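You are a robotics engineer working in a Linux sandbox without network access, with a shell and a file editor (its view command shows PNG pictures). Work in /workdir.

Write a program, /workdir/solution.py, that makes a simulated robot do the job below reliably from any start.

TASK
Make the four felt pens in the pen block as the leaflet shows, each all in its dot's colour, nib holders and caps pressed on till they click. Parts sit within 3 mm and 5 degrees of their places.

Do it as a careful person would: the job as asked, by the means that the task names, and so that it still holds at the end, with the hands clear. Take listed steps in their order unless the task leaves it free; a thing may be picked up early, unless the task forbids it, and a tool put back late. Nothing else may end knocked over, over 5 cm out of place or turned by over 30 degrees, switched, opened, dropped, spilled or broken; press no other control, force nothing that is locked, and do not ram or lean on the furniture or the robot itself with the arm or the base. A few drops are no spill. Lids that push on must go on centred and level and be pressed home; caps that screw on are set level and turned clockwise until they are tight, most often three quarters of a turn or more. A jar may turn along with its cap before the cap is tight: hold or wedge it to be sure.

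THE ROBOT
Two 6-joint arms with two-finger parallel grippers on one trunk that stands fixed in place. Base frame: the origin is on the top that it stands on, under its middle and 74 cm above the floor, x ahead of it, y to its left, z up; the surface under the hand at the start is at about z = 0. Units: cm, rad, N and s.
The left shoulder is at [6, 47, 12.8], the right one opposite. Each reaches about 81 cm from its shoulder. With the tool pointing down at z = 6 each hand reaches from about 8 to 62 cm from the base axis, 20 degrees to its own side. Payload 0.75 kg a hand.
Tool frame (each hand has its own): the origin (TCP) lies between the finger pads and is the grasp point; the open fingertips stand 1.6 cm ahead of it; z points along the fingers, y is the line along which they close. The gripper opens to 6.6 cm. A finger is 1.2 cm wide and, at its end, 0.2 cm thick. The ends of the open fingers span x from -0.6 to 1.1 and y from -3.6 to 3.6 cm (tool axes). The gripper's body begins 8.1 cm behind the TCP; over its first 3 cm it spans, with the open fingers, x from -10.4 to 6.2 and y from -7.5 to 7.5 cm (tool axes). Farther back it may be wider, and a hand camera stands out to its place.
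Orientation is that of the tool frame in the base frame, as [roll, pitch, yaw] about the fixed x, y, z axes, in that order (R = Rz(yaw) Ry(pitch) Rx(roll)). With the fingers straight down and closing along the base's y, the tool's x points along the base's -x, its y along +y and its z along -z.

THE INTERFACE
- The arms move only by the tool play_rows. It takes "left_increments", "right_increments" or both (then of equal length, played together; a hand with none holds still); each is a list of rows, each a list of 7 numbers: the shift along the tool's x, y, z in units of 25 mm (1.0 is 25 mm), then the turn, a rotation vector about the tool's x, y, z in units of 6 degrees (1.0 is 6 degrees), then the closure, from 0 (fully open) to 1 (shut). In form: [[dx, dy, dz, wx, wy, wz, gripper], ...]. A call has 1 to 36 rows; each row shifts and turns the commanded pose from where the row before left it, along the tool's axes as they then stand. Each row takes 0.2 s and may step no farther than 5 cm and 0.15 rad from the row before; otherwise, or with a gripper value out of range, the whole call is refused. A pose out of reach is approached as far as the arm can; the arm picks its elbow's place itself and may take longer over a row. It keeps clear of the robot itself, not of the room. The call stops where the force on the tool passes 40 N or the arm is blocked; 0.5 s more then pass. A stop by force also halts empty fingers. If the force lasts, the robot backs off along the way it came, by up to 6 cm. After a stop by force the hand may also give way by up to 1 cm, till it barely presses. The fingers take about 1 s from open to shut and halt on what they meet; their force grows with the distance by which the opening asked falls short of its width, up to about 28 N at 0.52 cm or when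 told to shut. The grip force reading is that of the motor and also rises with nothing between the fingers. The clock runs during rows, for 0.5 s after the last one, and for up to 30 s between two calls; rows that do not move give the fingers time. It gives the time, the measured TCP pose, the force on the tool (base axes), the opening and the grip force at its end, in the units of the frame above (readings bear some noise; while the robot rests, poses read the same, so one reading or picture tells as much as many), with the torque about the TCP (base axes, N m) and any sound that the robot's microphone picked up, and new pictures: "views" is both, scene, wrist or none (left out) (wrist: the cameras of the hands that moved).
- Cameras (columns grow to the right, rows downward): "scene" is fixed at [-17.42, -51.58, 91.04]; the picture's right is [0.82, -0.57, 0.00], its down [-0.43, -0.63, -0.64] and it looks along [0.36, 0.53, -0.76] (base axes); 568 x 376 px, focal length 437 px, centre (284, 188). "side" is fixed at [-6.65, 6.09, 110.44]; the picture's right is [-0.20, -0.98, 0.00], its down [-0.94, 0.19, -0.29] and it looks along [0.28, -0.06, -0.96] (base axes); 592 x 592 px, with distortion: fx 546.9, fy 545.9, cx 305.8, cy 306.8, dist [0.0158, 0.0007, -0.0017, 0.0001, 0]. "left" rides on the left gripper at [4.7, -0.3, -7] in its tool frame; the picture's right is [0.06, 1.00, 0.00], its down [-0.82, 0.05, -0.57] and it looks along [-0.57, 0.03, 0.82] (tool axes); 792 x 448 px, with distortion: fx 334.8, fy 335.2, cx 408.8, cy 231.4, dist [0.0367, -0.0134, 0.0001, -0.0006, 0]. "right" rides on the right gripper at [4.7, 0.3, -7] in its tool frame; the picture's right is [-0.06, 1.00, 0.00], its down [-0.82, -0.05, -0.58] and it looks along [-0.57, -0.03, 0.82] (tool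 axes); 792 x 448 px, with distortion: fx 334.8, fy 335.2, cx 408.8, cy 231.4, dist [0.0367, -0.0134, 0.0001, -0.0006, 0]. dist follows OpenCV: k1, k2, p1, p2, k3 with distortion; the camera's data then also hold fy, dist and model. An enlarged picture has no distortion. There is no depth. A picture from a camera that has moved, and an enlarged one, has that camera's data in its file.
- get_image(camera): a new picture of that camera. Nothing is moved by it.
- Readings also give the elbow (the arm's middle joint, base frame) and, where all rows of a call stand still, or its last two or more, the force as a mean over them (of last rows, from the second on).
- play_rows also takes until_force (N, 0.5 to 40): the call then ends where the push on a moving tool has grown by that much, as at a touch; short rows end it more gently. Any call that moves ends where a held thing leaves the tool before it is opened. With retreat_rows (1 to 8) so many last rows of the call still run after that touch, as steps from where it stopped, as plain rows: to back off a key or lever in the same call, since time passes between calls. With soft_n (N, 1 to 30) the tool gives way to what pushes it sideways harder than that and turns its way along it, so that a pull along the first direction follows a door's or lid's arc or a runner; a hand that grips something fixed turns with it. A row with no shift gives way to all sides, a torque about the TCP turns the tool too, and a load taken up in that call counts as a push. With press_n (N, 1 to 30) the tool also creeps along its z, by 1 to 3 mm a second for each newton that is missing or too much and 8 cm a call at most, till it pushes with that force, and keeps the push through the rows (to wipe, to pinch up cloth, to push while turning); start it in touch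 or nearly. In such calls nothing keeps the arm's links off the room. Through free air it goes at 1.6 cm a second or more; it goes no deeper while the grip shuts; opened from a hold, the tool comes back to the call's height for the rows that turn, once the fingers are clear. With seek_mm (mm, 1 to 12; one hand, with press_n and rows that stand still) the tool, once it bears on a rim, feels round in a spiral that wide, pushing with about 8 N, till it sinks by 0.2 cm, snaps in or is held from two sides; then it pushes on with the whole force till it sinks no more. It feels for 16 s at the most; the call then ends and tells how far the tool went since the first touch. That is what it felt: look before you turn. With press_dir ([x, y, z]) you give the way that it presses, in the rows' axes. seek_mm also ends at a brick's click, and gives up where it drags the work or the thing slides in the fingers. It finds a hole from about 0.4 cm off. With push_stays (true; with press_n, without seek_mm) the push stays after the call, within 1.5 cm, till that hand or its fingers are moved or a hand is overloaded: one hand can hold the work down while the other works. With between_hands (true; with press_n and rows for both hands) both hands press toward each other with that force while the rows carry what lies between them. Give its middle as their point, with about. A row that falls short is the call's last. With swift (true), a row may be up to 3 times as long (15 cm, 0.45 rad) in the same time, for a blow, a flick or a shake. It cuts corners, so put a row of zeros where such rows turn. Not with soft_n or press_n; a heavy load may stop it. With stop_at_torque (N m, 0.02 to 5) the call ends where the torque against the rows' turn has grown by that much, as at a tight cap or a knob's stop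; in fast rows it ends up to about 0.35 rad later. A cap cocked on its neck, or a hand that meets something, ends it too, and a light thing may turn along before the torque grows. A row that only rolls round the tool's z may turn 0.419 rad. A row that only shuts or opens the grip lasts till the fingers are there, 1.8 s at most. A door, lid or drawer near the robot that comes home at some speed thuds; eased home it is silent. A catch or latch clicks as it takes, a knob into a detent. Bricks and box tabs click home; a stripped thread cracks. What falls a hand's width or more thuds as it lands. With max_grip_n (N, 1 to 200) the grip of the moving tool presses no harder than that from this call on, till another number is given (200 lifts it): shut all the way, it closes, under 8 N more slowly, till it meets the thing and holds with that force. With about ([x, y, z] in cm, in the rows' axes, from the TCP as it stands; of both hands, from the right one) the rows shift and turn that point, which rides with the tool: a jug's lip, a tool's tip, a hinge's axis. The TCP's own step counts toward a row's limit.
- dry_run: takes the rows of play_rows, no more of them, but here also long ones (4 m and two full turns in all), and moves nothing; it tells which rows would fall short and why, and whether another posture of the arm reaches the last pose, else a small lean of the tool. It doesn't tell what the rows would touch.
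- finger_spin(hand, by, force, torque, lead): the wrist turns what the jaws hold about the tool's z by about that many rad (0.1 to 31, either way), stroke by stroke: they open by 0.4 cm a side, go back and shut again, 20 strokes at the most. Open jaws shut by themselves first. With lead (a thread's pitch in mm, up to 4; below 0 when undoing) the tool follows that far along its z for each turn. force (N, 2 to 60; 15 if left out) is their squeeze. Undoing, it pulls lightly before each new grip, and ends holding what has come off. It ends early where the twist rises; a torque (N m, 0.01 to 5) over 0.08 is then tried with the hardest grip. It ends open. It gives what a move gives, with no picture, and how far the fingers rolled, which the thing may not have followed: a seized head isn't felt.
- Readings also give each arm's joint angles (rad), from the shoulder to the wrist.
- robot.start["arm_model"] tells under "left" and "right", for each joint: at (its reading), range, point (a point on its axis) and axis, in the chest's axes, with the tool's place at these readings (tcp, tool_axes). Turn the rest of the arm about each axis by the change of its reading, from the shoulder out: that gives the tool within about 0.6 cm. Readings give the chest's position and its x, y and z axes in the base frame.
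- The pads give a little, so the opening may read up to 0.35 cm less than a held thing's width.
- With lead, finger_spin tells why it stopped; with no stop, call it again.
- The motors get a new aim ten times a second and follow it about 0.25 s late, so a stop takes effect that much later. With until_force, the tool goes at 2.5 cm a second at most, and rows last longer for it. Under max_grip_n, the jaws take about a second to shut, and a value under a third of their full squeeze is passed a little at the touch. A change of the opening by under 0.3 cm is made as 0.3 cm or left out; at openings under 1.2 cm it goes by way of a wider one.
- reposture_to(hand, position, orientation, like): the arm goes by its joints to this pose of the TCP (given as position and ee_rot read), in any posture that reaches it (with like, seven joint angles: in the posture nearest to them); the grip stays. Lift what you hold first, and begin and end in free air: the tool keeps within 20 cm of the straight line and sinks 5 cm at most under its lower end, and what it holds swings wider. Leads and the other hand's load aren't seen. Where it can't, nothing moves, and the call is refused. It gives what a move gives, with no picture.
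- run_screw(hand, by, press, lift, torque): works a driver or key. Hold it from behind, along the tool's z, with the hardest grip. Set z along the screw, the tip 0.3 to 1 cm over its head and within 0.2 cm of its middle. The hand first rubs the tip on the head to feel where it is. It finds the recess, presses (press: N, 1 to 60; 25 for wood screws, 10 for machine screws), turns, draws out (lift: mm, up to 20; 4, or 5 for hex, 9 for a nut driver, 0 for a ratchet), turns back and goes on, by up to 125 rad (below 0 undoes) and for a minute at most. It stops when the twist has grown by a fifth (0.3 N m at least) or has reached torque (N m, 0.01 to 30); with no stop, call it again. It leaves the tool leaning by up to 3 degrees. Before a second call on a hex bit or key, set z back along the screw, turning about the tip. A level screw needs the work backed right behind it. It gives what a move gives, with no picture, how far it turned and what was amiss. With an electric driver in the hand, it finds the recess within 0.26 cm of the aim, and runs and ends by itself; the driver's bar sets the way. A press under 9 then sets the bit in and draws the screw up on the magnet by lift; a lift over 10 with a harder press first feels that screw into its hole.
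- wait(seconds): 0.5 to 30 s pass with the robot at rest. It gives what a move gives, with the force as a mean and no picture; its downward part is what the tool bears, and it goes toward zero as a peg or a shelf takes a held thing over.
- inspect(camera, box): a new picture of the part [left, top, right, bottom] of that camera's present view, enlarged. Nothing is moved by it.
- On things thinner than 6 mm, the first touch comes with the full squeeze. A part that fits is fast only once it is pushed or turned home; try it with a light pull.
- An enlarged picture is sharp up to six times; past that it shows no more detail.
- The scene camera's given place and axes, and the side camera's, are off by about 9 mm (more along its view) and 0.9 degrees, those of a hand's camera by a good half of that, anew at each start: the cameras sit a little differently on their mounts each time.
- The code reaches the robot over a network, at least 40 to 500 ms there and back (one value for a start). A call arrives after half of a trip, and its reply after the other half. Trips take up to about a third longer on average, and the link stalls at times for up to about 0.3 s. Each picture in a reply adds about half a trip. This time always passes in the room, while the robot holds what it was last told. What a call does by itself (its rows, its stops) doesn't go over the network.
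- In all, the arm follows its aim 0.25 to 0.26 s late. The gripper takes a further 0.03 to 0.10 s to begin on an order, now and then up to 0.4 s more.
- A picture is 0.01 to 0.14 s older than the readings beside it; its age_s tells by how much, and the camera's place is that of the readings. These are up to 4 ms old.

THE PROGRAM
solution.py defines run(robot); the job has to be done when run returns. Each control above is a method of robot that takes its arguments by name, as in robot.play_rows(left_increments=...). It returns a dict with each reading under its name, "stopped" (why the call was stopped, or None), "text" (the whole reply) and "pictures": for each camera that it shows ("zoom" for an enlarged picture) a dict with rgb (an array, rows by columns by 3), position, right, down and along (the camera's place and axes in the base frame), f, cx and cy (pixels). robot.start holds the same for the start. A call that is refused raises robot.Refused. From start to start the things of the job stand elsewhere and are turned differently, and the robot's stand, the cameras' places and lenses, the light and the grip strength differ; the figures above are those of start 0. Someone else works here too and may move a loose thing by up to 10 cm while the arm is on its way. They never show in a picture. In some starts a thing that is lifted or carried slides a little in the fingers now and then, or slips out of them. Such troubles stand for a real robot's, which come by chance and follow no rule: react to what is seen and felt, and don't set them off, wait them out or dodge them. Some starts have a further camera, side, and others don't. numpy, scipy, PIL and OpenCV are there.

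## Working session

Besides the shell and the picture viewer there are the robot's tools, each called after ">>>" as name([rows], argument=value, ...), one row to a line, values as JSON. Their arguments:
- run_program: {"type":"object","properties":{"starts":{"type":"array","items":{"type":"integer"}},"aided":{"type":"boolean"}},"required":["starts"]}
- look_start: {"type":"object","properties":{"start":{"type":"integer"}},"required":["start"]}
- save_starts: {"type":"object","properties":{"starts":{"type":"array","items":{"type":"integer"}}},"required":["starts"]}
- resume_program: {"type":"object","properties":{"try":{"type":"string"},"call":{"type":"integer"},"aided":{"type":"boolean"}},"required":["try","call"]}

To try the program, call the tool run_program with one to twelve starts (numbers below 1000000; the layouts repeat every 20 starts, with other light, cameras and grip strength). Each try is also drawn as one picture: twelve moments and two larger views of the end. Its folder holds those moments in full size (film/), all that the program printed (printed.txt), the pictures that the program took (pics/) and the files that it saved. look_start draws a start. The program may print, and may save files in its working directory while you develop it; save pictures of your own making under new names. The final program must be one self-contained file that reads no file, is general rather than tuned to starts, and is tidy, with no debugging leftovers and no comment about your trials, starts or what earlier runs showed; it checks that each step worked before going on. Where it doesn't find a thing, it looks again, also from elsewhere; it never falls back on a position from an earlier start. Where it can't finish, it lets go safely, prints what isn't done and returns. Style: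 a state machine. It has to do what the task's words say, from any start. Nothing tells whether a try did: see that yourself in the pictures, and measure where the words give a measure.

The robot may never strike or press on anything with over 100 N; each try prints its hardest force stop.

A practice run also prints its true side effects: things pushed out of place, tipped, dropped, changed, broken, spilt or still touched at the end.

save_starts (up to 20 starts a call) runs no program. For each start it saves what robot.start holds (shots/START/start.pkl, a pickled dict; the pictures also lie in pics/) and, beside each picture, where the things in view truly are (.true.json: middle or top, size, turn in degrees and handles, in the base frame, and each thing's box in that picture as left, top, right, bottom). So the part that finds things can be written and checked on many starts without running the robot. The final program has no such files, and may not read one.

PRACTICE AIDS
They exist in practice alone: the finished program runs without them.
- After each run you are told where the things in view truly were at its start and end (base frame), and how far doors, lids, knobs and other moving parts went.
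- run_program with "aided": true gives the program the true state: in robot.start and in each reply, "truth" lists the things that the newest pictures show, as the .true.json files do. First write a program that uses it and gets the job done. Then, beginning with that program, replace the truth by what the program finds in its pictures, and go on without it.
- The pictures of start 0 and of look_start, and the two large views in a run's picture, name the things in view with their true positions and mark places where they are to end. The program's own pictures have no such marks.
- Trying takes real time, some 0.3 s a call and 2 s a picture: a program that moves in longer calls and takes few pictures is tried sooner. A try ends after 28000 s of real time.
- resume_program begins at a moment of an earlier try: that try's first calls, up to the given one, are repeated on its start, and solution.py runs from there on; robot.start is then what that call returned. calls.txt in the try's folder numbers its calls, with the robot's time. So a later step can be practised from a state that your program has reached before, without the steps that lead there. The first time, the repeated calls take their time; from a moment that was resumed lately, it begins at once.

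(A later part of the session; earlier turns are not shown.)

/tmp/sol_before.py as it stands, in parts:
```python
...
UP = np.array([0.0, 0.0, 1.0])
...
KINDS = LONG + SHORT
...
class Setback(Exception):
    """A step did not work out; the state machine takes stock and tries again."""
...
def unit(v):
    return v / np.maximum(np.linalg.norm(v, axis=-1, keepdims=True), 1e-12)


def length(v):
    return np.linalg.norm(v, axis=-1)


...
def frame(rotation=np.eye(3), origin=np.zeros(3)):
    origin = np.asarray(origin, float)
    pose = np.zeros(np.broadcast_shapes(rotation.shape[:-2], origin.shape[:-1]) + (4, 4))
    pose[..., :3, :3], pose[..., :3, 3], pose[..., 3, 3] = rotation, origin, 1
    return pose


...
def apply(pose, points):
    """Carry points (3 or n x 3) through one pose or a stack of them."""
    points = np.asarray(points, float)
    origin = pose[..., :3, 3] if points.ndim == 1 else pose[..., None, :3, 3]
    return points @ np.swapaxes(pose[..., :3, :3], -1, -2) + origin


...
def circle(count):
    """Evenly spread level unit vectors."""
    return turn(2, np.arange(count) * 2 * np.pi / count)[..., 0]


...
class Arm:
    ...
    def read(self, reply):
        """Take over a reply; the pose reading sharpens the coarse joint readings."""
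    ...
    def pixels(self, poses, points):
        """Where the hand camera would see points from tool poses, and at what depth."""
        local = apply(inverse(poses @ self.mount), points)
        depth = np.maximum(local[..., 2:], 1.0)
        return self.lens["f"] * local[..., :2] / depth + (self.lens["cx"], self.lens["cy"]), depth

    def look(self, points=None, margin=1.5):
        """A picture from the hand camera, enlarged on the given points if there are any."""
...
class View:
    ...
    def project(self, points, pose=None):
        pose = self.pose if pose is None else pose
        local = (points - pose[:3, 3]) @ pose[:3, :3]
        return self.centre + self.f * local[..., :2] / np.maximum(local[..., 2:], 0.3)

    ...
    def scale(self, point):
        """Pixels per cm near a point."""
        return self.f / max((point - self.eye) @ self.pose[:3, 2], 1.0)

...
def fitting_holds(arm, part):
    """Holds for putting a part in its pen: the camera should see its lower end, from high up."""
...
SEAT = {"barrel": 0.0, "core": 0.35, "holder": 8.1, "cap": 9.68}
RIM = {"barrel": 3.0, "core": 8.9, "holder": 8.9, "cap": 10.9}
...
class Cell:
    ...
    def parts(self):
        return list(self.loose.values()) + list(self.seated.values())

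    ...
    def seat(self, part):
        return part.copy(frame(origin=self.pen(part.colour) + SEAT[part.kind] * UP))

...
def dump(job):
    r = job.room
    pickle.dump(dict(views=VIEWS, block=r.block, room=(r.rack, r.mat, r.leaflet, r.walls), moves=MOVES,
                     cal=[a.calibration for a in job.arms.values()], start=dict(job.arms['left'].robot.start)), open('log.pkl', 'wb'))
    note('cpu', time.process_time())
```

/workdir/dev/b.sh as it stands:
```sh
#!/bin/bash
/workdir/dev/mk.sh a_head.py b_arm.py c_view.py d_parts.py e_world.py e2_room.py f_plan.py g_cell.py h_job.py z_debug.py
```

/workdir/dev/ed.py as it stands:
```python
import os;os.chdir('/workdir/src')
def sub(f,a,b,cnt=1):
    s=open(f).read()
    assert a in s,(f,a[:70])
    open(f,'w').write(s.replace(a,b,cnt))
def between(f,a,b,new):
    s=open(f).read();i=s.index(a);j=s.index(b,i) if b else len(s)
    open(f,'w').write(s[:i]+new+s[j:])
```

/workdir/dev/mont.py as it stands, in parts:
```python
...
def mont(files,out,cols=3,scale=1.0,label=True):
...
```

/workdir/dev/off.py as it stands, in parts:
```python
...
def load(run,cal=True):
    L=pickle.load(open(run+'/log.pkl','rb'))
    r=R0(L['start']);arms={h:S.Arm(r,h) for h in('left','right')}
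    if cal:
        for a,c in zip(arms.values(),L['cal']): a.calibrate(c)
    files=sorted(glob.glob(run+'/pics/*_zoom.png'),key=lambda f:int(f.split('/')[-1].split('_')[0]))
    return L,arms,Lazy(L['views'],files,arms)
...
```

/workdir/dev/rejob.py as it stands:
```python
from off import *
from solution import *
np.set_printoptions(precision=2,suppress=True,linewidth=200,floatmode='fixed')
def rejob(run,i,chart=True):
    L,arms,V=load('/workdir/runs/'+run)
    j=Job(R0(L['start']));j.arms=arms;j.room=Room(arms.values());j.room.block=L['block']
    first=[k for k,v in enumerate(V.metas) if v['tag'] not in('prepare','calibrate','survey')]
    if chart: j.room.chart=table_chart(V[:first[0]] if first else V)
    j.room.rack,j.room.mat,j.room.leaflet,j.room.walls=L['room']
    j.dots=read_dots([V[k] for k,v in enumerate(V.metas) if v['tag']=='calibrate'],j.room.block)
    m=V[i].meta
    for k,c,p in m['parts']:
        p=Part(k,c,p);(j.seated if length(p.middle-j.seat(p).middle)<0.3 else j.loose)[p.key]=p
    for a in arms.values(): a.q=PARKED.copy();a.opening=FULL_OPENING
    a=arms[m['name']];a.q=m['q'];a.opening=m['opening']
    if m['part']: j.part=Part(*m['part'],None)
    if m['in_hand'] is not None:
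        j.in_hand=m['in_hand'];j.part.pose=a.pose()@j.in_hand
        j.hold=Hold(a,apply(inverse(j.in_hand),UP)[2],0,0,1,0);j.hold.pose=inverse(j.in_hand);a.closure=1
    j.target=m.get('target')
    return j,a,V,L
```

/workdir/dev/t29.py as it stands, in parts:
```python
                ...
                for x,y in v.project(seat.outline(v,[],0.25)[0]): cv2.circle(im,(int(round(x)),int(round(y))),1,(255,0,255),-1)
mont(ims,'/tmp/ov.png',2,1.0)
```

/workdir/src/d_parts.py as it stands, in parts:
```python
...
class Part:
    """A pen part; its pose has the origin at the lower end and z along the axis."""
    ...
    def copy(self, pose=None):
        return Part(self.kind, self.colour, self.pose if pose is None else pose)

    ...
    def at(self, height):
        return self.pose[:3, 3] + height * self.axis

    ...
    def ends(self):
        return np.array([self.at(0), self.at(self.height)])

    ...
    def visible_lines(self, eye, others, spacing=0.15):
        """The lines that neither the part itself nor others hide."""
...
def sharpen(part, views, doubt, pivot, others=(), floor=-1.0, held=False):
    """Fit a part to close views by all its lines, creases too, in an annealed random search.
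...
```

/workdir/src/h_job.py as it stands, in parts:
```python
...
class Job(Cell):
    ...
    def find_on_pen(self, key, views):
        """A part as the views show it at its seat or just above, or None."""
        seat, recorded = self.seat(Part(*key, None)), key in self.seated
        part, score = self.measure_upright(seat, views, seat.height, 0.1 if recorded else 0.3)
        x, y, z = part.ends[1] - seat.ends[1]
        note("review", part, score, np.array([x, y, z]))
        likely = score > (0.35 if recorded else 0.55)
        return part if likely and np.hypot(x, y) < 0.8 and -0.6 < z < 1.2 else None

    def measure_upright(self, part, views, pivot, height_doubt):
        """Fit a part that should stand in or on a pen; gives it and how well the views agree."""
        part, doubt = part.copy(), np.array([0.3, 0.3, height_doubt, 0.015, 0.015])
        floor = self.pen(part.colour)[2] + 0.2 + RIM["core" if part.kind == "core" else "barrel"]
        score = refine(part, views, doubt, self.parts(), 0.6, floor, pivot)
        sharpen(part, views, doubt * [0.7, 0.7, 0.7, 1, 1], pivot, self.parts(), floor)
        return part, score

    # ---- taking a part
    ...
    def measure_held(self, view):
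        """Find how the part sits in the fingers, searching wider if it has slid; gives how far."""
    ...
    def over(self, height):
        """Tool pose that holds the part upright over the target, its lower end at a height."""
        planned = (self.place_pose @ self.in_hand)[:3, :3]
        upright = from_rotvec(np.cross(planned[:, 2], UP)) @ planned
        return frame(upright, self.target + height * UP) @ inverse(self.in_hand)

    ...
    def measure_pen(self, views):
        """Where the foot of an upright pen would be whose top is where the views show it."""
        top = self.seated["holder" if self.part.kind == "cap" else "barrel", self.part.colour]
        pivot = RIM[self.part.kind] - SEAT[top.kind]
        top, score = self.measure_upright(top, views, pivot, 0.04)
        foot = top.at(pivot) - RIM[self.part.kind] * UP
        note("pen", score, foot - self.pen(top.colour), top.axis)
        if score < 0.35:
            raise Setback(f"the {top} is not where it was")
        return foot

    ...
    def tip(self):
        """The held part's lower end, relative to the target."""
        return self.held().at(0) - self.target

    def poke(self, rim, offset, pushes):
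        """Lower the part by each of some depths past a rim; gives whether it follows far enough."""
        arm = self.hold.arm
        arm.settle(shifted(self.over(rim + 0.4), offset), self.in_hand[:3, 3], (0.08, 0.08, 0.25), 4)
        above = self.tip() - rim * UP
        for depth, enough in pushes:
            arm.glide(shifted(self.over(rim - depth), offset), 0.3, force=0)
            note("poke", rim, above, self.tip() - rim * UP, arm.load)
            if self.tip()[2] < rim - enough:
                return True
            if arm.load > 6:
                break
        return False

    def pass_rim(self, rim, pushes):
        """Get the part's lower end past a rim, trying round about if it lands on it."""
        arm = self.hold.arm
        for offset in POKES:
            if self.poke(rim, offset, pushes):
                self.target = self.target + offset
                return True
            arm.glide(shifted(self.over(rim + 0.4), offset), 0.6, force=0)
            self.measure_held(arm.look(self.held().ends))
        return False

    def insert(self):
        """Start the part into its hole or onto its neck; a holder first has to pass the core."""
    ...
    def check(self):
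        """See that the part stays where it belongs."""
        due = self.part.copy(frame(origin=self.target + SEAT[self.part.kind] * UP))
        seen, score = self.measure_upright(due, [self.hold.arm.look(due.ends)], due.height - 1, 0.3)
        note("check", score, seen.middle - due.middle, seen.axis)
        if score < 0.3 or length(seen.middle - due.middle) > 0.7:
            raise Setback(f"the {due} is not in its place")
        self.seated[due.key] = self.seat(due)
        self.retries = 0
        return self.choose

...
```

```bash
cd /workdir/dev; cat > t40.py <<'EOF'
# zoom on tip: held lines (magenta) and barrel at target (cyan)
from rejob import *
L,arms,V=load('/workdir/runs/'+sys.argv[1])
ims=[]
for i in eval(sys.argv[2]):
    v=V[i];m=V.metas[i+1]
    if m['in_hand'] is None: m=v.meta
    p=Part(*m['part'],v.tool@m['in_hand']);t=V.metas[int(sys.argv[3])]['target']
    b=Part('barrel',p.colour,frame(origin=t))
    c=v.project((p.at(0)+t+8.9*UP)/2);h=2.8*v.scale(p.at(0));s=230/h
    M=np.array([[s,0,230-s*c[0]],[0,s,230-s*c[1]]])
    im=cv2.warpAffine(v.raw,M,(460,460),flags=cv2.INTER_CUBIC);im=np.uint8(255*(im/255.)**0.7)
    for q,col,o in ((p,(255,0,255),[]),(b,(0,255,255),[p])):
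        for x,y in np.c_[v.project(q.visible_lines(v.eye,o,0.15)[0]),].dot(M[:,:2].T)+M[:,2]: cv2.circle(im,(int(round(x)),int(round(y))),1,col,-1)
    cv2.putText(im,str(i),(3,24),0,0.9,(255,255,255),2);ims.append(im)
mont(ims,'/tmp/ov.png',4,1)
EOF
python3 t40.py 017_start35 "[56,57,58,59,60,63,66,72]" 59
```

```text
(no output)
```

View /tmp/ov.png

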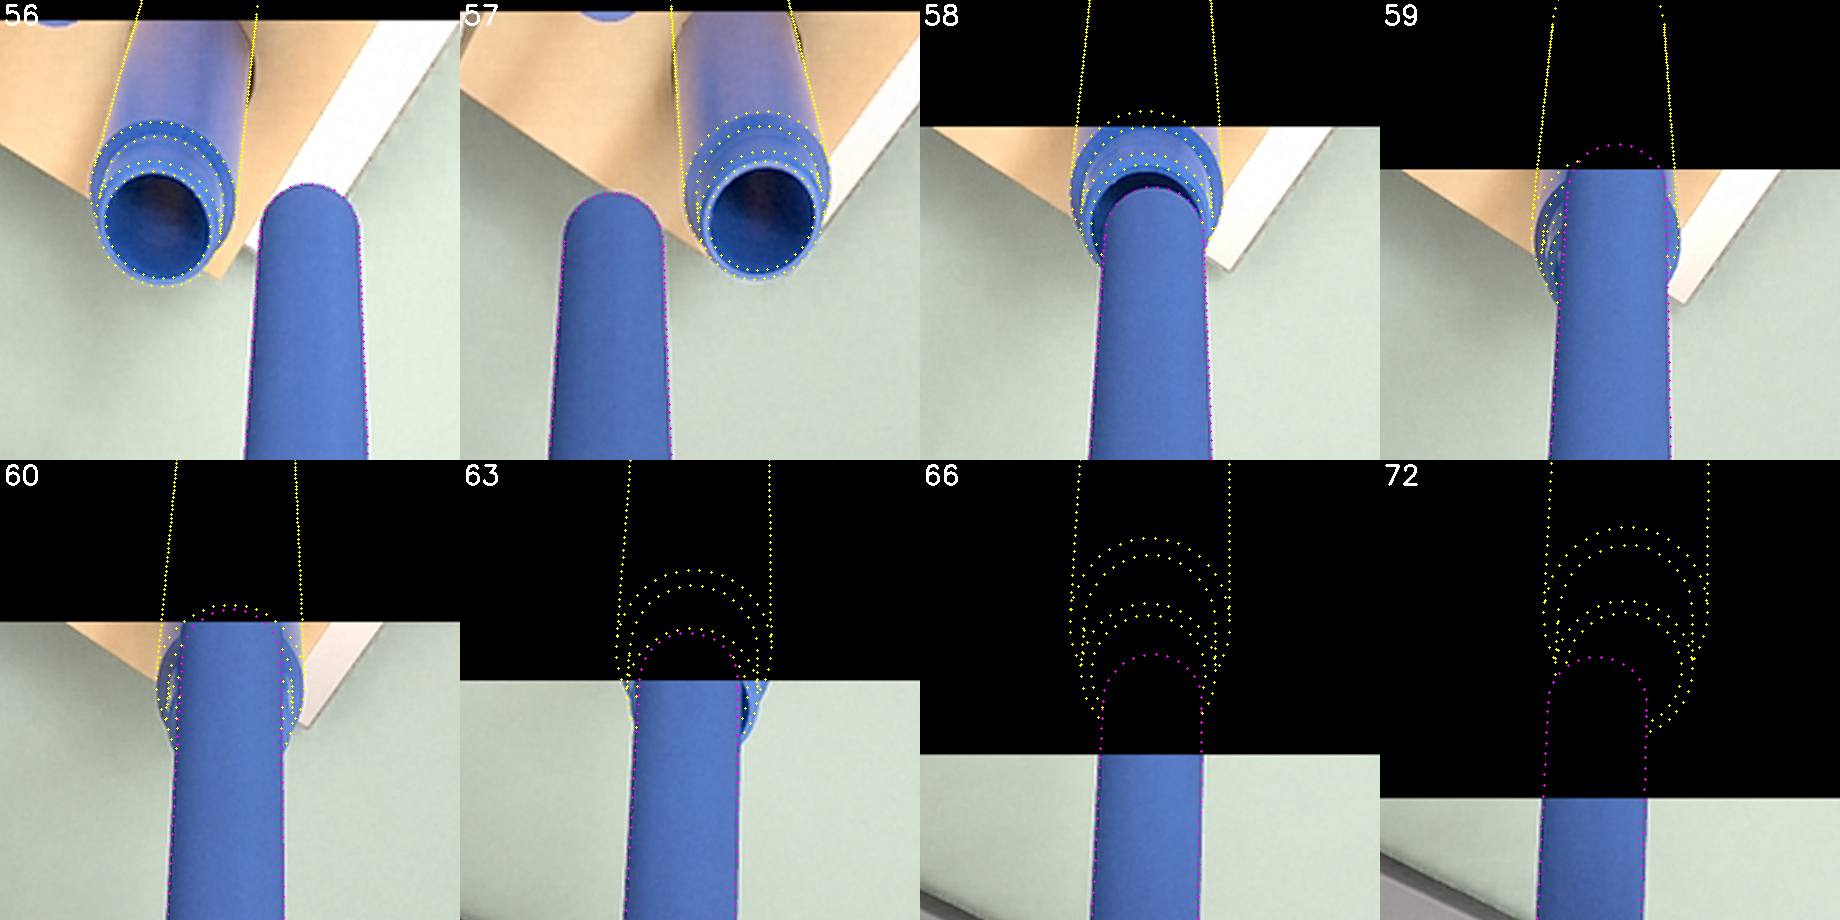

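```bash
cd /workdir/dev; cat > t41.py <<'EOF'
from rejob import *
j,a,V,L=rejob('017_start35',57,False)
for kind in ('barrel','core'):
    p=Part(kind,'red',frame())
    for h in fitting_holds(a,p):
        if h.lean<60: print(kind,h.height,h.lean,int(h.roll),'row %.0f'%a.pixels(h.pose,np.zeros(3))[0][1],'steep %.3f'%unit(apply(h.pose,a.mount[:3,3]))[2],'cost %.2f'%h.cost)
EOF
python3 t41.py; python3 - <<'EOF'
import sys;sys.path.insert(0,'/workdir/dev')
from rejob import *
ims=[]
for run,i in (('017_start35',56),('017_start35',76),('017_start36',53),('017_start33',60)):
    L,arms,V=load('/workdir/runs/'+run)
    while not (V.metas[i]['tag']=='align' and V.metas[i]['part'][0]=='core'): i+=1
    v=V[i];t=V.metas[i+2]['target']
    c=v.project(t+8.6*UP);h=1.5*v.scale(t+8.6*UP);s=230/h
    M=np.array([[s,0,230-s*c[0]],[0,s,230-s*c[1]]])
    ims.append(cv2.warpAffine(v.raw,M,(460,460),flags=cv2.INTER_CUBIC))
    im=ims[-1].copy()
    for x,y in v.project(Part('barrel','red',frame(origin=t)).visible_lines(v.eye,[],0.12)[0]).dot(M[:,:2].T)+M[:,2]: cv2.circle(im,(int(round(x)),int(round(y))),2,(255,255,255),-1)
    ims.append(im)
mont(ims,'/tmp/ov.png',4,1)
EOF
```

```text
barrel 7.0 0 0 row 135 steep 0.948 cost 0.13
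barrel 7.0 15 0 row 94 steep 0.888 cost 0.37
barrel 7.0 15 3 row 173 steep 0.985 cost 3.13
barrel 7.0 25 0 row 65 steep 0.835 cost 0.66
barrel 7.0 25 3 row 198 steep 0.997 cost 3.26
barrel 7.0 35 0 row 36 steep 0.773 cost 1.06
barrel 7.0 35 3 row 223 steep 0.999 cost 4.49
barrel 7.0 45 3 row 248 steep 0.991 cost 4.83
barrel 7.0 55 3 row 273 steep 0.973 cost 5.28
barrel 6.0 0 0 row 142 steep 0.941 cost 0.45
barrel 6.0 15 0 row 106 steep 0.873 cost 0.71
barrel 6.0 15 3 row 177 steep 0.983 cost 3.43
barrel 6.0 25 0 row 82 steep 0.813 cost 1.02
barrel 6.0 25 3 row 200 steep 0.997 cost 3.56
barrel 6.0 35 0 row 57 steep 0.741 cost 1.44
barrel 6.0 35 3 row 223 steep 0.999 cost 4.79
barrel 6.0 45 0 row 32 steep 0.658 cost 1.96
barrel 6.0 45 3 row 245 steep 0.990 cost 5.13
barrel 6.0 55 3 row 268 steep 0.970 cost 2.59
barrel 5.0 0 0 row 151 steep 0.932 cost 0.77
barrel 5.0 15 0 row 120 steep 0.854 cost 1.05
barrel 5.0 15 3 row 182 steep 0.981 cost 3.74
barrel 5.0 25 0 row 100 steep 0.786 cost 1.39
barrel 5.0 25 3 row 202 steep 0.996 cost 3.86
barrel 5.0 35 0 row 79 steep 0.704 cost 1.83
barrel 5.0 35 3 row 222 steep 0.999 cost 5.09
barrel 5.0 45 0 row 60 steep 0.608 cost 2.39
barrel 5.0 45 3 row 242 steep 0.989 cost 5.44
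barrel 5.0 55 0 row 41 steep 0.499 cost 3.06
barrel 5.0 55 3 row 262 steep 0.966 cost 2.90
core 8.9 0 0 row 122 steep 0.958 cost 0.10
core 8.9 15 0 row 73 steep 0.910 cost 0.31
core 8.9 15 3 row 167 steep 0.988 cost 3.12
core 8.9 25 0 row 38 steep 0.869 cost 0.58
core 8.9 25 3 row 196 steep 0.998 cost 3.26
core 8.9 35 3 row 224 steep 1.000 cost 4.49
core 8.9 45 3 row 252 steep 0.993 cost 4.83
core 8.9 55 3 row 281 steep 0.979 cost 5.26
core 8.0 0 0 row 128 steep 0.954 cost 0.42
core 8.0 15 0 row 83 steep 0.901 cost 0.64
core 8.0 15 3 row 170 steep 0.987 cost 3.42
core 8.0 25 0 row 50 steep 0.854 cost 0.91
core 8.0 25 3 row 197 steep 0.998 cost 3.56
core 8.0 35 3 row 224 steep 0.999 cost 4.79
core 8.0 45 3 row 250 steep 0.992 cost 5.13
core 8.0 55 3 row 277 steep 0.976 cost 5.57
```

View /tmp/ov.png

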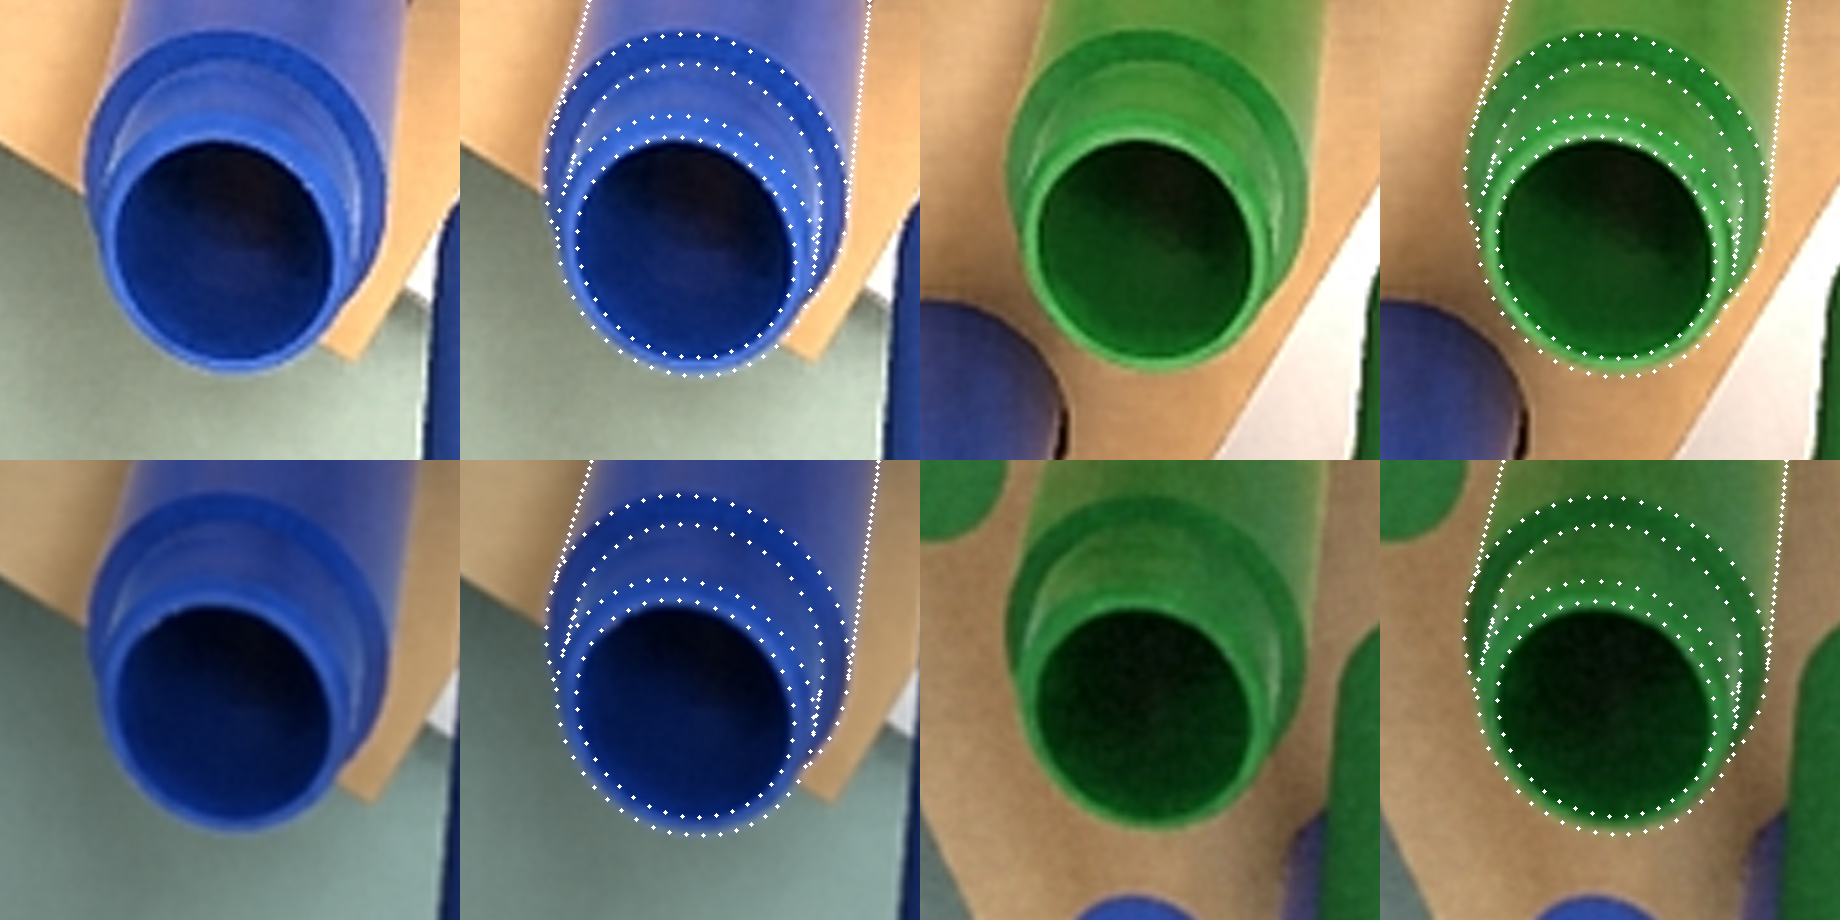

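```bash
cd /workdir/dev; grep -h "poke" ../runs/017_*/notes.txt | awk '{k=$1" "$3" "$4" "$5" "$6} {if (k==pk) print prev"  ->  "$0; pk=k; prev=$0}' | cut -c1-170 | head -40
cat > t42.py <<'EOF'
from rejob import *
import re
for run in sys.argv[2:]:
    j,a,V,L=rejob(run,40,False);N=open('/workdir/runs/'+run+'/notes.txt').read().splitlines()
    for i,m in enumerate(V.metas[:-1]):
        if m['tag']=='align' and m['part'][0]==sys.argv[1] and V.metas[i+1]['tag']!='align':
            v=V[i];n=V.metas[i+1];t=m['target'];kind=m['part'][0]
            held=Part(*m['part'],v.tool@m['in_hand']);parts=[Part(*p) for p in m['parts']]
            top=Part('holder' if kind=='cap' else 'barrel',held.colour,None);top.pose=frame(origin=t+SEAT[top.kind]*UP)
            pivot=RIM[kind]-SEAT[top.kind]
            s,c=sharpen(top,[v],(0.12,0.12,0.02,0.005,0.005),pivot,parts+[held],4.2)
            d=top.at(pivot)-RIM[kind]*UP-t
            k=[x for x,l in enumerate(N) if l.startswith('v%d poke'%i)][0]
            P=[]
            while ' seat ' not in N[k] and '==' not in N[k]:
                if 'poke' in N[k]: P.append([float(x) for x in re.findall(r'-?\d+\.\d+',N[k])])
                k+=1
            print(run[-2:],i,held.colour[0],'%.2f %d'%(s,c),d[:2],'pokes',len(P),'first above',np.array(P[0][1:3]),'last in',np.array(P[-1][4:7]),'seat',np.array([float(x) for x in re.findall(r'-?\d+\.\d+',N[k])][-4:-2])+(n['target']-t)[:2]*0,flush=True)
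EOF
python3 t42.py core $(ls ../runs | grep -E '^01[67]')
```

```text
v111 poke 12.58 [0.03 0.02 0.42] [ 0.07  0.05 -0.26] 1.90  ->  v111 poke 12.58 [0.03 0.02 0.42] [ 0.04 -0.01 -1.31] 0.90
v58 poke 8.90 [-0.17  0.19  0.10] [ 0.04 -0.06  0.04] 4.10  ->  v58 poke 8.90 [-0.17  0.19  0.10] [ 0.28 -0.61 -0.18] 12.10
v59 poke 8.90 [ 0.03 -0.03  0.33] [ 0.09 -0.22  0.04] 5.30  ->  v59 poke 8.90 [ 0.03 -0.03  0.33] [ 0.25 -0.66 -0.13] 11.80
24 54 b 0.76 122 [0.02 0.02] pokes 2 first above [ 0.00 -0.00] last in [-0.00 -0.01 -0.59] seat [-0.01  0.05]
24 61 g 0.74 112 [-0.02 -0.02] pokes 1 first above [ 0.03 -0.23] last in [ 0.02 -0.05 -0.88] seat [-0.07  0.01]
24 67 y 0.70 155 [ 0.02 -0.03] pokes 1 first above [ 0.00 -0.03] last in [ 0.03 -0.05 -0.65] seat [-0.01 -0.03]
24 73 r 0.78 160 [0.01 0.01] pokes 1 first above [-0.04 -0.05] last in [-0.05 -0.03 -0.83] seat [-0.07  0.02]
25 74 b 0.79 110 [-0.04  0.02] pokes 1 first above [0.04 0.04] last in [-0.04 -0.08 -0.83] seat [-0.02  0.05]
25 80 g 0.78 168 [-0.07  0.05] pokes 1 first above [-0.06 -0.02] last in [ 0.03 -0.10 -0.74] seat [-0.02 -0.02]
25 86 y 0.71 63 [ 0.03 -0.03] pokes 1 first above [ 0.00 -0.02] last in [-0.05  0.02 -0.72] seat [-0.03  0.00]
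25 92 r 0.73 114 [-0.02 -0.02] pokes 1 first above [ 0.02 -0.03] last in [-0.08  0.12 -0.86] seat [-0.06  0.16]
26 59 b 0.72 61 [-0.04 -0.05] pokes 7 first above [-0.01  0.04] last in [-0.16 -0.08 -0.67] seat [0.13 0.00]
26 71 g 0.73 99 [-0.02  0.00] pokes 1 first above [-0.05  0.03] last in [ 0.04 -0.09 -0.66] seat [ 0.13 -0.04]
26 77 y 0.71 147 [ 0.02 -0.01] pokes 1 first above [ 0.06 -0.02] last in [-0.11  0.01 -0.76] seat [0.11 0.05]
26 83 r 0.69 151 [ 0.01 -0.02] pokes 1 first above [ 0.01 -0.03] last in [-0.04 -0.05 -0.83] seat [ 0.12 -0.03]
27 57 b 0.75 115 [0.01 0.00] pokes 1 first above [-0.06  0.01] last in [ 0.01 -0.04 -0.82] seat [0.03 0.06]
27 63 g 0.72 114 [ 0.01 -0.01] pokes 1 first above [-0.02 -0.01] last in [-0.02  0.02 -0.97] seat [-0.03  0.14]
27 69 y 0.75 157 [ 0.03 -0.01] pokes 1 first above [0.01 0.03] last in [ 0.01  0.07 -0.93] seat [-0.01  0.14]
27 75 r 0.79 156 [-0.00  0.02] pokes 1 first above [0.03 0.01] last in [ 0.01 -0.00 -0.75] seat [0.05 0.01]
28 54 b 0.75 113 [ 0.00 -0.03] pokes 1 first above [-0.01 -0.01] last in [-0.08 -0.00 -0.76] seat [-0.11 -0.05]
28 60 g 0.72 113 [-0.03 -0.01] pokes 1 first above [-0.01  0.06] last in [-0.02  0.05 -0.73] seat [-0.05 -0.09]
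28 66 y 0.71 139 [ 0.04 -0.01] pokes 1 first above [0.02 0.03] last in [-0.05  0.00 -0.84] seat [-0.10  0.01]
28 72 r 0.75 149 [0.06 0.00] pokes 1 first above [0.04 0.03] last in [-0.09  0.06 -0.93] seat [-0.04  0.10]
29 57 b 0.76 98 [-0.02  0.00] pokes 1 first above [-0.12  0.11] last in [-0.00 -0.04 -0.76] seat [ 0.19 -0.17]
29 63 g 0.73 110 [-0.03 -0.01] pokes 1 first above [ 0.01 -0.04] last in [ 0.01  0.05 -0.65] seat [-0.04  0.03]
29 69 y 0.70 166 [-0.01 -0.02] pokes 1 first above [-0.06  0.04] last in [-0.03 -0.02 -0.84] seat [0.01 0.05]
29 75 r 0.74 158 [ 0.02 -0.00] pokes 1 first above [ 0.05 -0.02] last in [-0.05  0.11 -0.66] seat [-0.03  0.07]
30 54 b 0.77 49 [-0.01  0.02] pokes 1 first above [ 0.02 -0.02] last in [ 0.05  0.01 -0.78] seat [-0.02 -0.06]
30 60 g 0.73 107 [-0.02  0.02] pokes 1 first above [-0.03 -0.01] last in [-0.13 -0.02 -0.83] seat [-0.10 -0.10]
30 66 y 0.72 164 [ 0.01 -0.02] pokes 1 first above [-0.00 -0.07] last in [-0.09 -0.00 -0.80] seat [ 0.03 -0.03]
30 72 r 0.73 157 [ 0.01 -0.01] pokes 1 first above [0.00 0.05] last in [-0.04  0.04 -0.82] seat [-0.03  0.03]
32 56 b 0.68 157 [0.03 0.01] pokes 1 first above [-0.04  0.02] last in [ 0.06  0.01 -0.76] seat [0.06 0.13]
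32 62 g 0.76 171 [-0.01 -0.04] pokes 1 first above [-0.03  0.03] last in [-0.12 -0.01 -0.67] seat [-0.13 -0.09]
32 68 y 0.66 90 [ 0.02 -0.00] pokes 1 first above [-0.03 -0.03] last in [-0.01 -0.01 -0.81] seat [-0.03 -0.04]
32 74 r 0.72 116 [-0.01  0.04] pokes 1 first above [-0.02 -0.02] last in [ 0.02 -0.07 -0.76] seat [ 0.06 -0.06]
33 55 b 0.73 88 [-0.01 -0.03] pokes 1 first above [ 0.02 -0.06] last in [ 0.03 -0.04 -0.57] seat [ 0.03 -0.10]
33 61 g 0.73 106 [-0.00  0.01] pokes 1 first above [-0.01  0.02] last in [-0.07  0.08 -0.83] seat [0.01 0.07]
33 67 y 0.69 154 [-0.01 -0.01] pokes 1 first above [0.00 0.07] last in [-0.00  0.01 -0.78] seat [0.02 0.02]
33 73 r 0.72 146 [ 0.00 -0.00] pokes 1 first above [0.05 0.01] last in [-0.04  0.10 -0.79] seat [-0.06  0.13]
34 54 b 0.76 23 [ 0.02 -0.02] pokes 1 first above [-0.01 -0.05] last in [-0.09 -0.07 -0.81] seat [-0.08 -0.05]
34 60 g 0.70 125 [-0.02 -0.02] pokes 1 first above [-0.07 -0.01] last in [-0.03  0.01 -0.81] seat [-0.11  0.09]
34 66 y 0.68 110 [ 0.03 -0.02] pokes 1 first above [0.07 0.02] last in [ 0.01  0.09 -0.91] seat [-0.13 -0.02]
34 72 r 0.76 152 [ 0.02 -0.01] pokes 1 first above [0.01 0.02] last in [-0.11 -0.10 -0.77] seat [0.04 0.00]
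35 58 b 0.78 118 [ 0.02 -0.04] pokes 17 first above [-0.17  0.19] last in [ 0.01 -0.31 -0.77] seat [ 0.10 -0.09]
35 78 g 0.75 127 [ 0.00 -0.03] pokes 1 first above [-0.02  0.09] last in [-0.10  0.03 -0.94] seat [-0.06  0.04]
35 84 y 0.71 159 [0.01 0.01] pokes 1 first above [-0.02 -0.06] last in [ 0.03  0.02 -0.79] seat [0.06 0.00]
35 90 r 0.74 147 [-0.02 -0.02] pokes 1 first above [-0.02  0.01] last in [ 0.02 -0.04 -0.79] seat [-0.07 -0.09]
36 55 b 0.74 116 [ 0.01 -0.03] pokes 1 first above [-0.03 -0.01] last in [-0.04  0.04 -0.89] seat [ 0.07 -0.11]
36 61 g 0.71 113 [0.02 0.01] pokes 1 first above [-0.05  0.03] last in [ 0.09 -0.09 -0.66] seat [ 0.20 -0.22]
36 67 y 0.69 163 [ 0.02 -0.04] pokes 1 first above [-0.05 -0.03] last in [ 0.10 -0.02 -0.64] seat [-0.05 -0.04]
36 73 r 0.74 147 [ 0.00 -0.00] pokes 1 first above [ 0.01 -0.05] last in [ 0.12  0.14 -0.81] seat [ 0.01 -0.08]
```

```bash
cd /workdir/dev; cat t29.py; grep -h " pen " ../runs/017_*/notes.txt | awk '{print $3}' | sort -n | head -20 | tr '\n' ' '; echo; grep -h " check " ../runs/017_*/notes.txt | awk '{print $3}' | sort -n | head -12 | tr '\n' ' '; echo; grep -h " review " ../runs/017_*/notes.txt | awk '{print $3,$4,$5}' | sort -k3 -n | head -12 | tr '\n' ';'
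```

```text
from rejob import *
i=int(sys.argv[2])
j,a,V,L=rejob(sys.argv[1],i,False)
views=V[i-1:i+1];ims=[v.raw.copy() for v in views]
for colour in j.dots:
    for kind in KINDS:
        seat=j.seat(Part(kind,colour,None));p,s=j.measure_upright(seat,views,seat.height)
        print(colour,kind,(kind,colour) in j.seated,'%.2f'%s,p.ends[1]-seat.ends[1],p.axis)
        if kind==sys.argv[3]:
            for v,im in zip(views,ims):
                for x,y in v.project(seat.outline(v,[],0.25)[0]): cv2.circle(im,(int(round(x)),int(round(y))),1,(255,0,255),-1)
mont(ims,'/tmp/ov.png',2,1.0)
0.35 0.38 0.44 0.45 0.47 0.48 0.48 0.53 0.55 0.56 0.57 0.57 0.58 0.60 0.60 0.63 0.64 0.64 0.65 0.65 
0.60 0.60 0.61 0.62 0.64 0.65 0.66 0.67 0.70 0.70 0.70 0.70 
blue cap 0.11;blue cap 0.14;blue cap 0.18;red cap 0.22;red core 0.23;blue cap 0.92;blue cap 0.92;blue cap 0.92;blue cap 0.93;blue cap 0.93;blue cap 0.94;red holder 0.94;
```

```bash
cd /workdir/dev; python3 - <<'EOF'
from ed import *
sub('h_job.py','''        sharpen(part, views, doubt * [0.7, 0.7, 0.7, 1, 1], pivot, self.parts(), floor)
        return part, score
''','''        strength, _ = sharpen(part, views, doubt * [0.7, 0.7, 0.7, 1, 1], pivot, self.parts(), floor)
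        return part, (score, strength)
''')
EOF
./b.sh; cat > t43.py <<'EOF'
from rejob import *
from collections import defaultdict
D=defaultdict(list)
for run in sys.argv[2:]:
    j,a,V,L=rejob(run,40,False)
    for i,m in enumerate(V.metas[:-1]):
        if m['tag'] not in('align','check','inspect'): continue
        j.loose={};j.seated={}
        for k,c,p in m['parts']:
            p=Part(k,c,p);(j.seated if length(p.middle-j.seat(p).middle)<0.3 else j.loose)[p.key]=p
        if m['tag']=='align' and V.metas[i-1]['tag']=='align' and V.metas[i+1]['tag']=='align' and V.metas[i+2]['tag']!='align':
            kind,c=m['part'];vs=V[i-1:i+1]
            if kind!='barrel':
                top=j.seat(Part('holder' if kind=='cap' else 'barrel',c,None))
                D['pen+',kind].append(j.measure_upright(top,vs,RIM[kind]-SEAT[top.kind],0.04)[1])
            if kind in('barrel','holder'):
                top=j.seat(Part(kind,c,None));k2='core' if kind=='barrel' else 'cap'
                D['pen-',k2].append(j.measure_upright(top,vs,RIM[k2]-SEAT[top.kind],0.04)[1])
        if m['tag']=='check':
            kind,c=m['part']
            for k,sg in ((kind,'+'),)+(((KINDS[KINDS.index(kind)+1],'-'),) if kind!='cap' else ()):
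                due=Part(k,c,frame(origin=m['target']+SEAT[k]*UP))
                if sg=='-': j.seated[kind,c]=j.seat(Part(kind,c,None))
                seen,s=j.measure_upright(due,[V[i]],due.height-1,0.3)
                if sg=='+' or length(seen.middle-due.middle)<0.7: D['check'+sg,k].append(s)
pickle.dump(dict(D),open(sys.argv[1],'wb'))
EOF
python3 t43.py /tmp/d1.pkl 017_start3{0,2,3} & python3 t43.py /tmp/d2.pkl 017_start3{4,5,6}; wait; python3 - <<'EOF'
import pickle,numpy as np
np.set_printoptions(precision=2,suppress=True,linewidth=200)
A,B=[pickle.load(open('/tmp/d%d.pkl'%i,'rb')) for i in (1,2)]
for k in sorted(set(A)|set(B)):
    x=np.array(A.get(k,[])+B.get(k,[]));f=(lambda v:np.sort(v)[:4]) if '+' in k[0] else (lambda v:np.sort(v)[::-1][:4])
    print(k,len(x),'score',f(x[:,0]),'strength',f(x[:,1]),'mean',f(x.mean(1)))
EOF
```

```text
2096 ../solution.py
('check+', 'barrel') 24 score [0.61 0.62 0.7  0.71] strength [0.66 0.67 0.68 0.69] mean [0.67 0.67 0.7  0.7 ]
('check+', 'cap') 22 score [0.6  0.6  0.65 0.7 ] strength [0.59 0.59 0.61 0.62] mean [0.64 0.64 0.66 0.67]
('check+', 'core') 24 score [0.79 0.91 0.92 0.93] strength [0.55 0.55 0.55 0.56] mean [0.74 0.74 0.75 0.75]
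('check+', 'holder') 24 score [0.64 0.66 0.67 0.73] strength [0.6  0.62 0.62 0.62] mean [0.65 0.67 0.67 0.68]
('check-', 'cap') 13 score [0.15 0.14 0.13 0.08] strength [0.25 0.22 0.22 0.21] mean [0.18 0.16 0.16 0.15]
('check-', 'core') 16 score [1.   1.   0.06 0.06] strength [0.6  0.59 0.59 0.59] mean [0.79 0.78 0.3  0.3 ]
('pen+', 'cap') 22 score [0.45 0.53 0.57 0.63] strength [0.45 0.52 0.53 0.58] mean [0.56 0.59 0.6  0.6 ]
('pen+', 'core') 24 score [0.38 0.6  0.7  0.71] strength [0.61 0.63 0.68 0.69] mean [0.5  0.66 0.67 0.7 ]
('pen+', 'holder') 24 score [0.44 0.47 0.48 0.48] strength [0.57 0.59 0.6  0.61] mean [0.54 0.54 0.55 0.6 ]
('pen-', 'cap') 24 score [0.49 0.46 0.4  0.37] strength [0.42 0.41 0.38 0.35] mean [0.44 0.41 0.39 0.33]
('pen-', 'core') 24 score [0.08 0.03 0.02 0.02] strength [0.26 0.26 0.26 0.24] mean [0.17 0.14 0.13 0.13]
```

```bash
cd /workdir/dev; grep -h " review " ../runs/017_*/notes.txt -H | awk '{print $1}' | sed 's/..\/runs\///; s/\/notes.txt//' | uniq | tr '\n' ' '; cat > t44.py <<'EOF'
from rejob import *
import re
for run in sys.argv[1:]:
    N=open('/workdir/runs/'+run+'/notes.txt').read().splitlines()
    idx=sorted({int(l.split()[0][1:]) for l in N if ' review ' in l})
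    for i in idx:
        j,a,V,L=rejob(run,i,False);views=V[i-1:i+1];out=[]
        for c in j.dots:
            top=max([k for k in range(4) if (KINDS[k],c) in j.seated],default=-1)
            for k,sg in ((top,'+'),(top+1,'-')):
                if 0<=k<4:
                    seat=j.seat(Part(KINDS[k],c,None));p,s=j.measure_upright(seat,views,seat.height,0.1 if sg=='+' else 0.3)
                    out.append('%s%s%s %.2f/%.2f z%.1f'%(sg,c[0],KINDS[k][:2],*s,(p.ends[1]-seat.ends[1])[2]))
        print(run[-2:],i,' | '.join(out),flush=True)
EOF
python3 t44.py $(ls ../runs | grep ^017)
```

```text
017_start30:v129 017_start30:v140 017_start30:v154 017_start30:v165 017_start30:v167 017_start32:v129 017_start33:v136 017_start34:v126 017_start35:v147 017_start36:v90 017_start36:v148 017_start36:v166 017_start36:v189 017_start36:v201 017_start36:v213 017_start36:v236 017_start36:v247 017_start36:v261 30 129 +rho 0.97/0.61 z0.0 | -rca 0.22/0.19 z-0.1 | +yca 0.97/0.70 z0.1 | +gca 1.00/0.73 z0.0 | +bca 0.93/0.68 z-0.0
30 140 +rho 0.95/0.61 z-0.0 | -rca 0.22/0.18 z-0.1 | +yca 0.98/0.70 z0.0 | +gca 1.00/0.73 z0.0 | +bca 0.92/0.69 z-0.0
30 154 +rho 0.97/0.59 z-0.0 | -rca 0.23/0.18 z-0.1 | +yca 0.97/0.70 z0.1 | +gca 1.00/0.73 z0.1 | +bca 0.92/0.68 z-0.1
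30 165 +rho 0.94/0.61 z0.0 | -rca 0.19/0.19 z-0.0 | +yca 0.97/0.69 z0.1 | +gca 1.00/0.73 z0.0 | +bca 0.94/0.68 z-0.0
30 167 +rho 0.96/0.59 z0.0 | -rca 0.23/0.16 z-0.1 | +yca 0.97/0.70 z0.1 | +gca 1.00/0.73 z0.0 | +bca 0.92/0.69 z-0.0
32 129 +rca 1.00/0.70 z0.0 | +yca 0.96/0.69 z0.0 | +gca 0.95/0.72 z-0.0 | +bca 0.93/0.68 z-0.0
33 136 +rca 1.00/0.75 z-0.0 | +yca 0.99/0.73 z-0.0 | +gca 1.00/0.76 z-0.1 | +bca 0.99/0.73 z-0.1
34 126 +rca 0.98/0.68 z-0.0 | +yca 0.99/0.69 z-0.0 | +gca 0.98/0.70 z-0.1 | +bca 0.97/0.71 z-0.1
35 147 +rca 0.96/0.68 z-0.1 | +yca 0.98/0.70 z-0.1 | +gca 0.98/0.74 z-0.0 | +bca 0.98/0.74 z-0.1
36 90 +rco 0.23/0.26 z0.1 | -rho 1.00/0.64 z0.1 | +yco 1.00/0.75 z-0.0 | -yho 0.72/0.46 z-1.8 | +gco 0.98/0.74 z0.0 | -gho 0.69/0.46 z-1.7 | +bco 1.00/0.72 z-0.0 | -bho 0.91/0.52 z-1.7
36 148 +rca 0.96/0.70 z-0.1 | +yho 0.99/0.59 z-0.1 | -yca 0.14/0.25 z-0.4 | +gca 0.97/0.74 z-0.0 | +bho 0.97/0.54 z-0.1 | -bca 0.10/0.23 z0.5
36 166 +rca 0.95/0.65 z-0.1 | +yca 0.98/0.73 z-0.1 | +gca 0.98/0.75 z-0.0 | +bho 0.97/0.54 z-0.1 | -bca 0.14/0.22 z-0.3
36 189 +rca 0.96/0.67 z-0.1 | +yca 0.97/0.73 z-0.1 | +gca 0.98/0.75 z-0.1 | +bho 0.96/0.55 z-0.1 | -bca 0.13/0.19 z0.1
36 201 +rca 0.95/0.67 z-0.1 | +yca 0.97/0.72 z-0.1 | +gca 0.99/0.76 z-0.1 | +bho 0.96/0.56 z-0.1 | -bca 0.12/0.19 z-0.0
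36 213 +rca 0.95/0.62 z-0.1 | +yca 0.98/0.72 z-0.0 | +gca 0.97/0.74 z-0.0 | +bho 0.98/0.57 z-0.1 | -bca 0.18/0.21 z-0.7
36 236 +rca 0.96/0.65 z-0.1 | +yca 0.98/0.72 z-0.1 | +gca 0.97/0.73 z-0.0 | +bho 0.95/0.53 z-0.1 | -bca 0.09/0.21 z0.4
36 247 +rca 0.95/0.70 z-0.1 | +yca 0.98/0.72 z-0.1 | +gca 0.97/0.74 z-0.1 | +bho 0.96/0.54 z-0.1 | -bca 0.11/0.20 z0.1
36 261 +rca 0.95/0.67 z-0.1 | +yca 0.99/0.72 z-0.1 | +gca 0.97/0.74 z-0.0 | +bho 0.96/0.53 z-0.1 | -bca 0.14/0.21 z0.2
```

```bash
cd /workdir/dev; python3 - <<'EOF'
from ed import *
sub('h_job.py',"return part, (score, strength)","return part, (score + strength) / 2")
sub('h_job.py',"likely = score > (0.35 if recorded else 0.55)","likely = score > (0.4 if recorded else 0.55)")
sub('h_job.py','''        if score < 0.35:
            raise Setback(f"the {top} is not''','''        if score < 0.4:
            raise Setback(f"the {top} is not''')
sub('h_job.py',"if score < 0.3 or length(seen.middle","if score < 0.4 or length(seen.middle")
sub('h_job.py','''self.over(rim + 0.4), offset), self.in_hand[:3, 3], (0.08, 0.08, 0.25), 4)''','''self.over(rim + 0.5), offset), self.in_hand[:3, 3], (0.08, 0.08, 0.3))''')
sub('h_job.py','''            if arm.load > 6:
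                break''','''            if arm.load > 6 or self.tip()[2] > rim - 0.08:
                break''')
sub('h_job.py','''self.over(rim + 0.4), offset), 0.6, force=0)
            self.measure_held(arm.look(self.held().ends))''','''self.over(rim + 0.5), offset), 0.6, force=0)
            self.measure_held(arm.look(self.held().ends, 2.5))''')
EOF
./b.sh; python3 feas.py 10 16 19 12 17 18
```

```text
2096 ../solution.py
10 [27.00 -0.00] l15_2 l0_1 l0_1 l0_1 l25_2 l15_2 l0_1 l0_1 r45^6 r55^5 r45^3 r45^10 r55^7 r15^1 r35^3 r105_7* l35^3 38s
16 [33.00  4.00] l15_2 l0_1 l0_1 l0_1 l15_2 l15_1 l0_1 l0_1 r45^6 r15^2 r65^5 r105_8* l45^4 l65^5 r45^5 r15^1 r45_4 24s
19 [ 33.00 -15.00] l55^5 r25_2 l35_2 l25_2 r25_2 l65^5 r15_2 l25_2 r55^5 r45^4 r55^4 r45^10 r55^6 r35^3 r35^4 r78^5 26s
12 [ 29.00 -10.00] l35_3 l25_2 l15_2 l15_1 r65^6 l65^5 l25_2 l15_2 r55^5 r15^1 r15^1 r45^4 r55^4 r15^1 r78^4 r90_6* l35^3 40s
17 [ 32.00 -11.00] l45_4 r35_2 l25_2 l15_1 r65^5 l65^5 l25_2 l15_2 r45^4 r15^1 r55^5 r55^8 r55^5 r45^7 r35^3 r78^4 23s
18 [33.00 -7.00] l35_2 l25_2 l15_1 l0_1 l45^7 l25_2 l25_2 l15_1 r55^6 r0_1 r45^4 r65^5 r45^3 r45^4 r78^5 r35^3 13s
```

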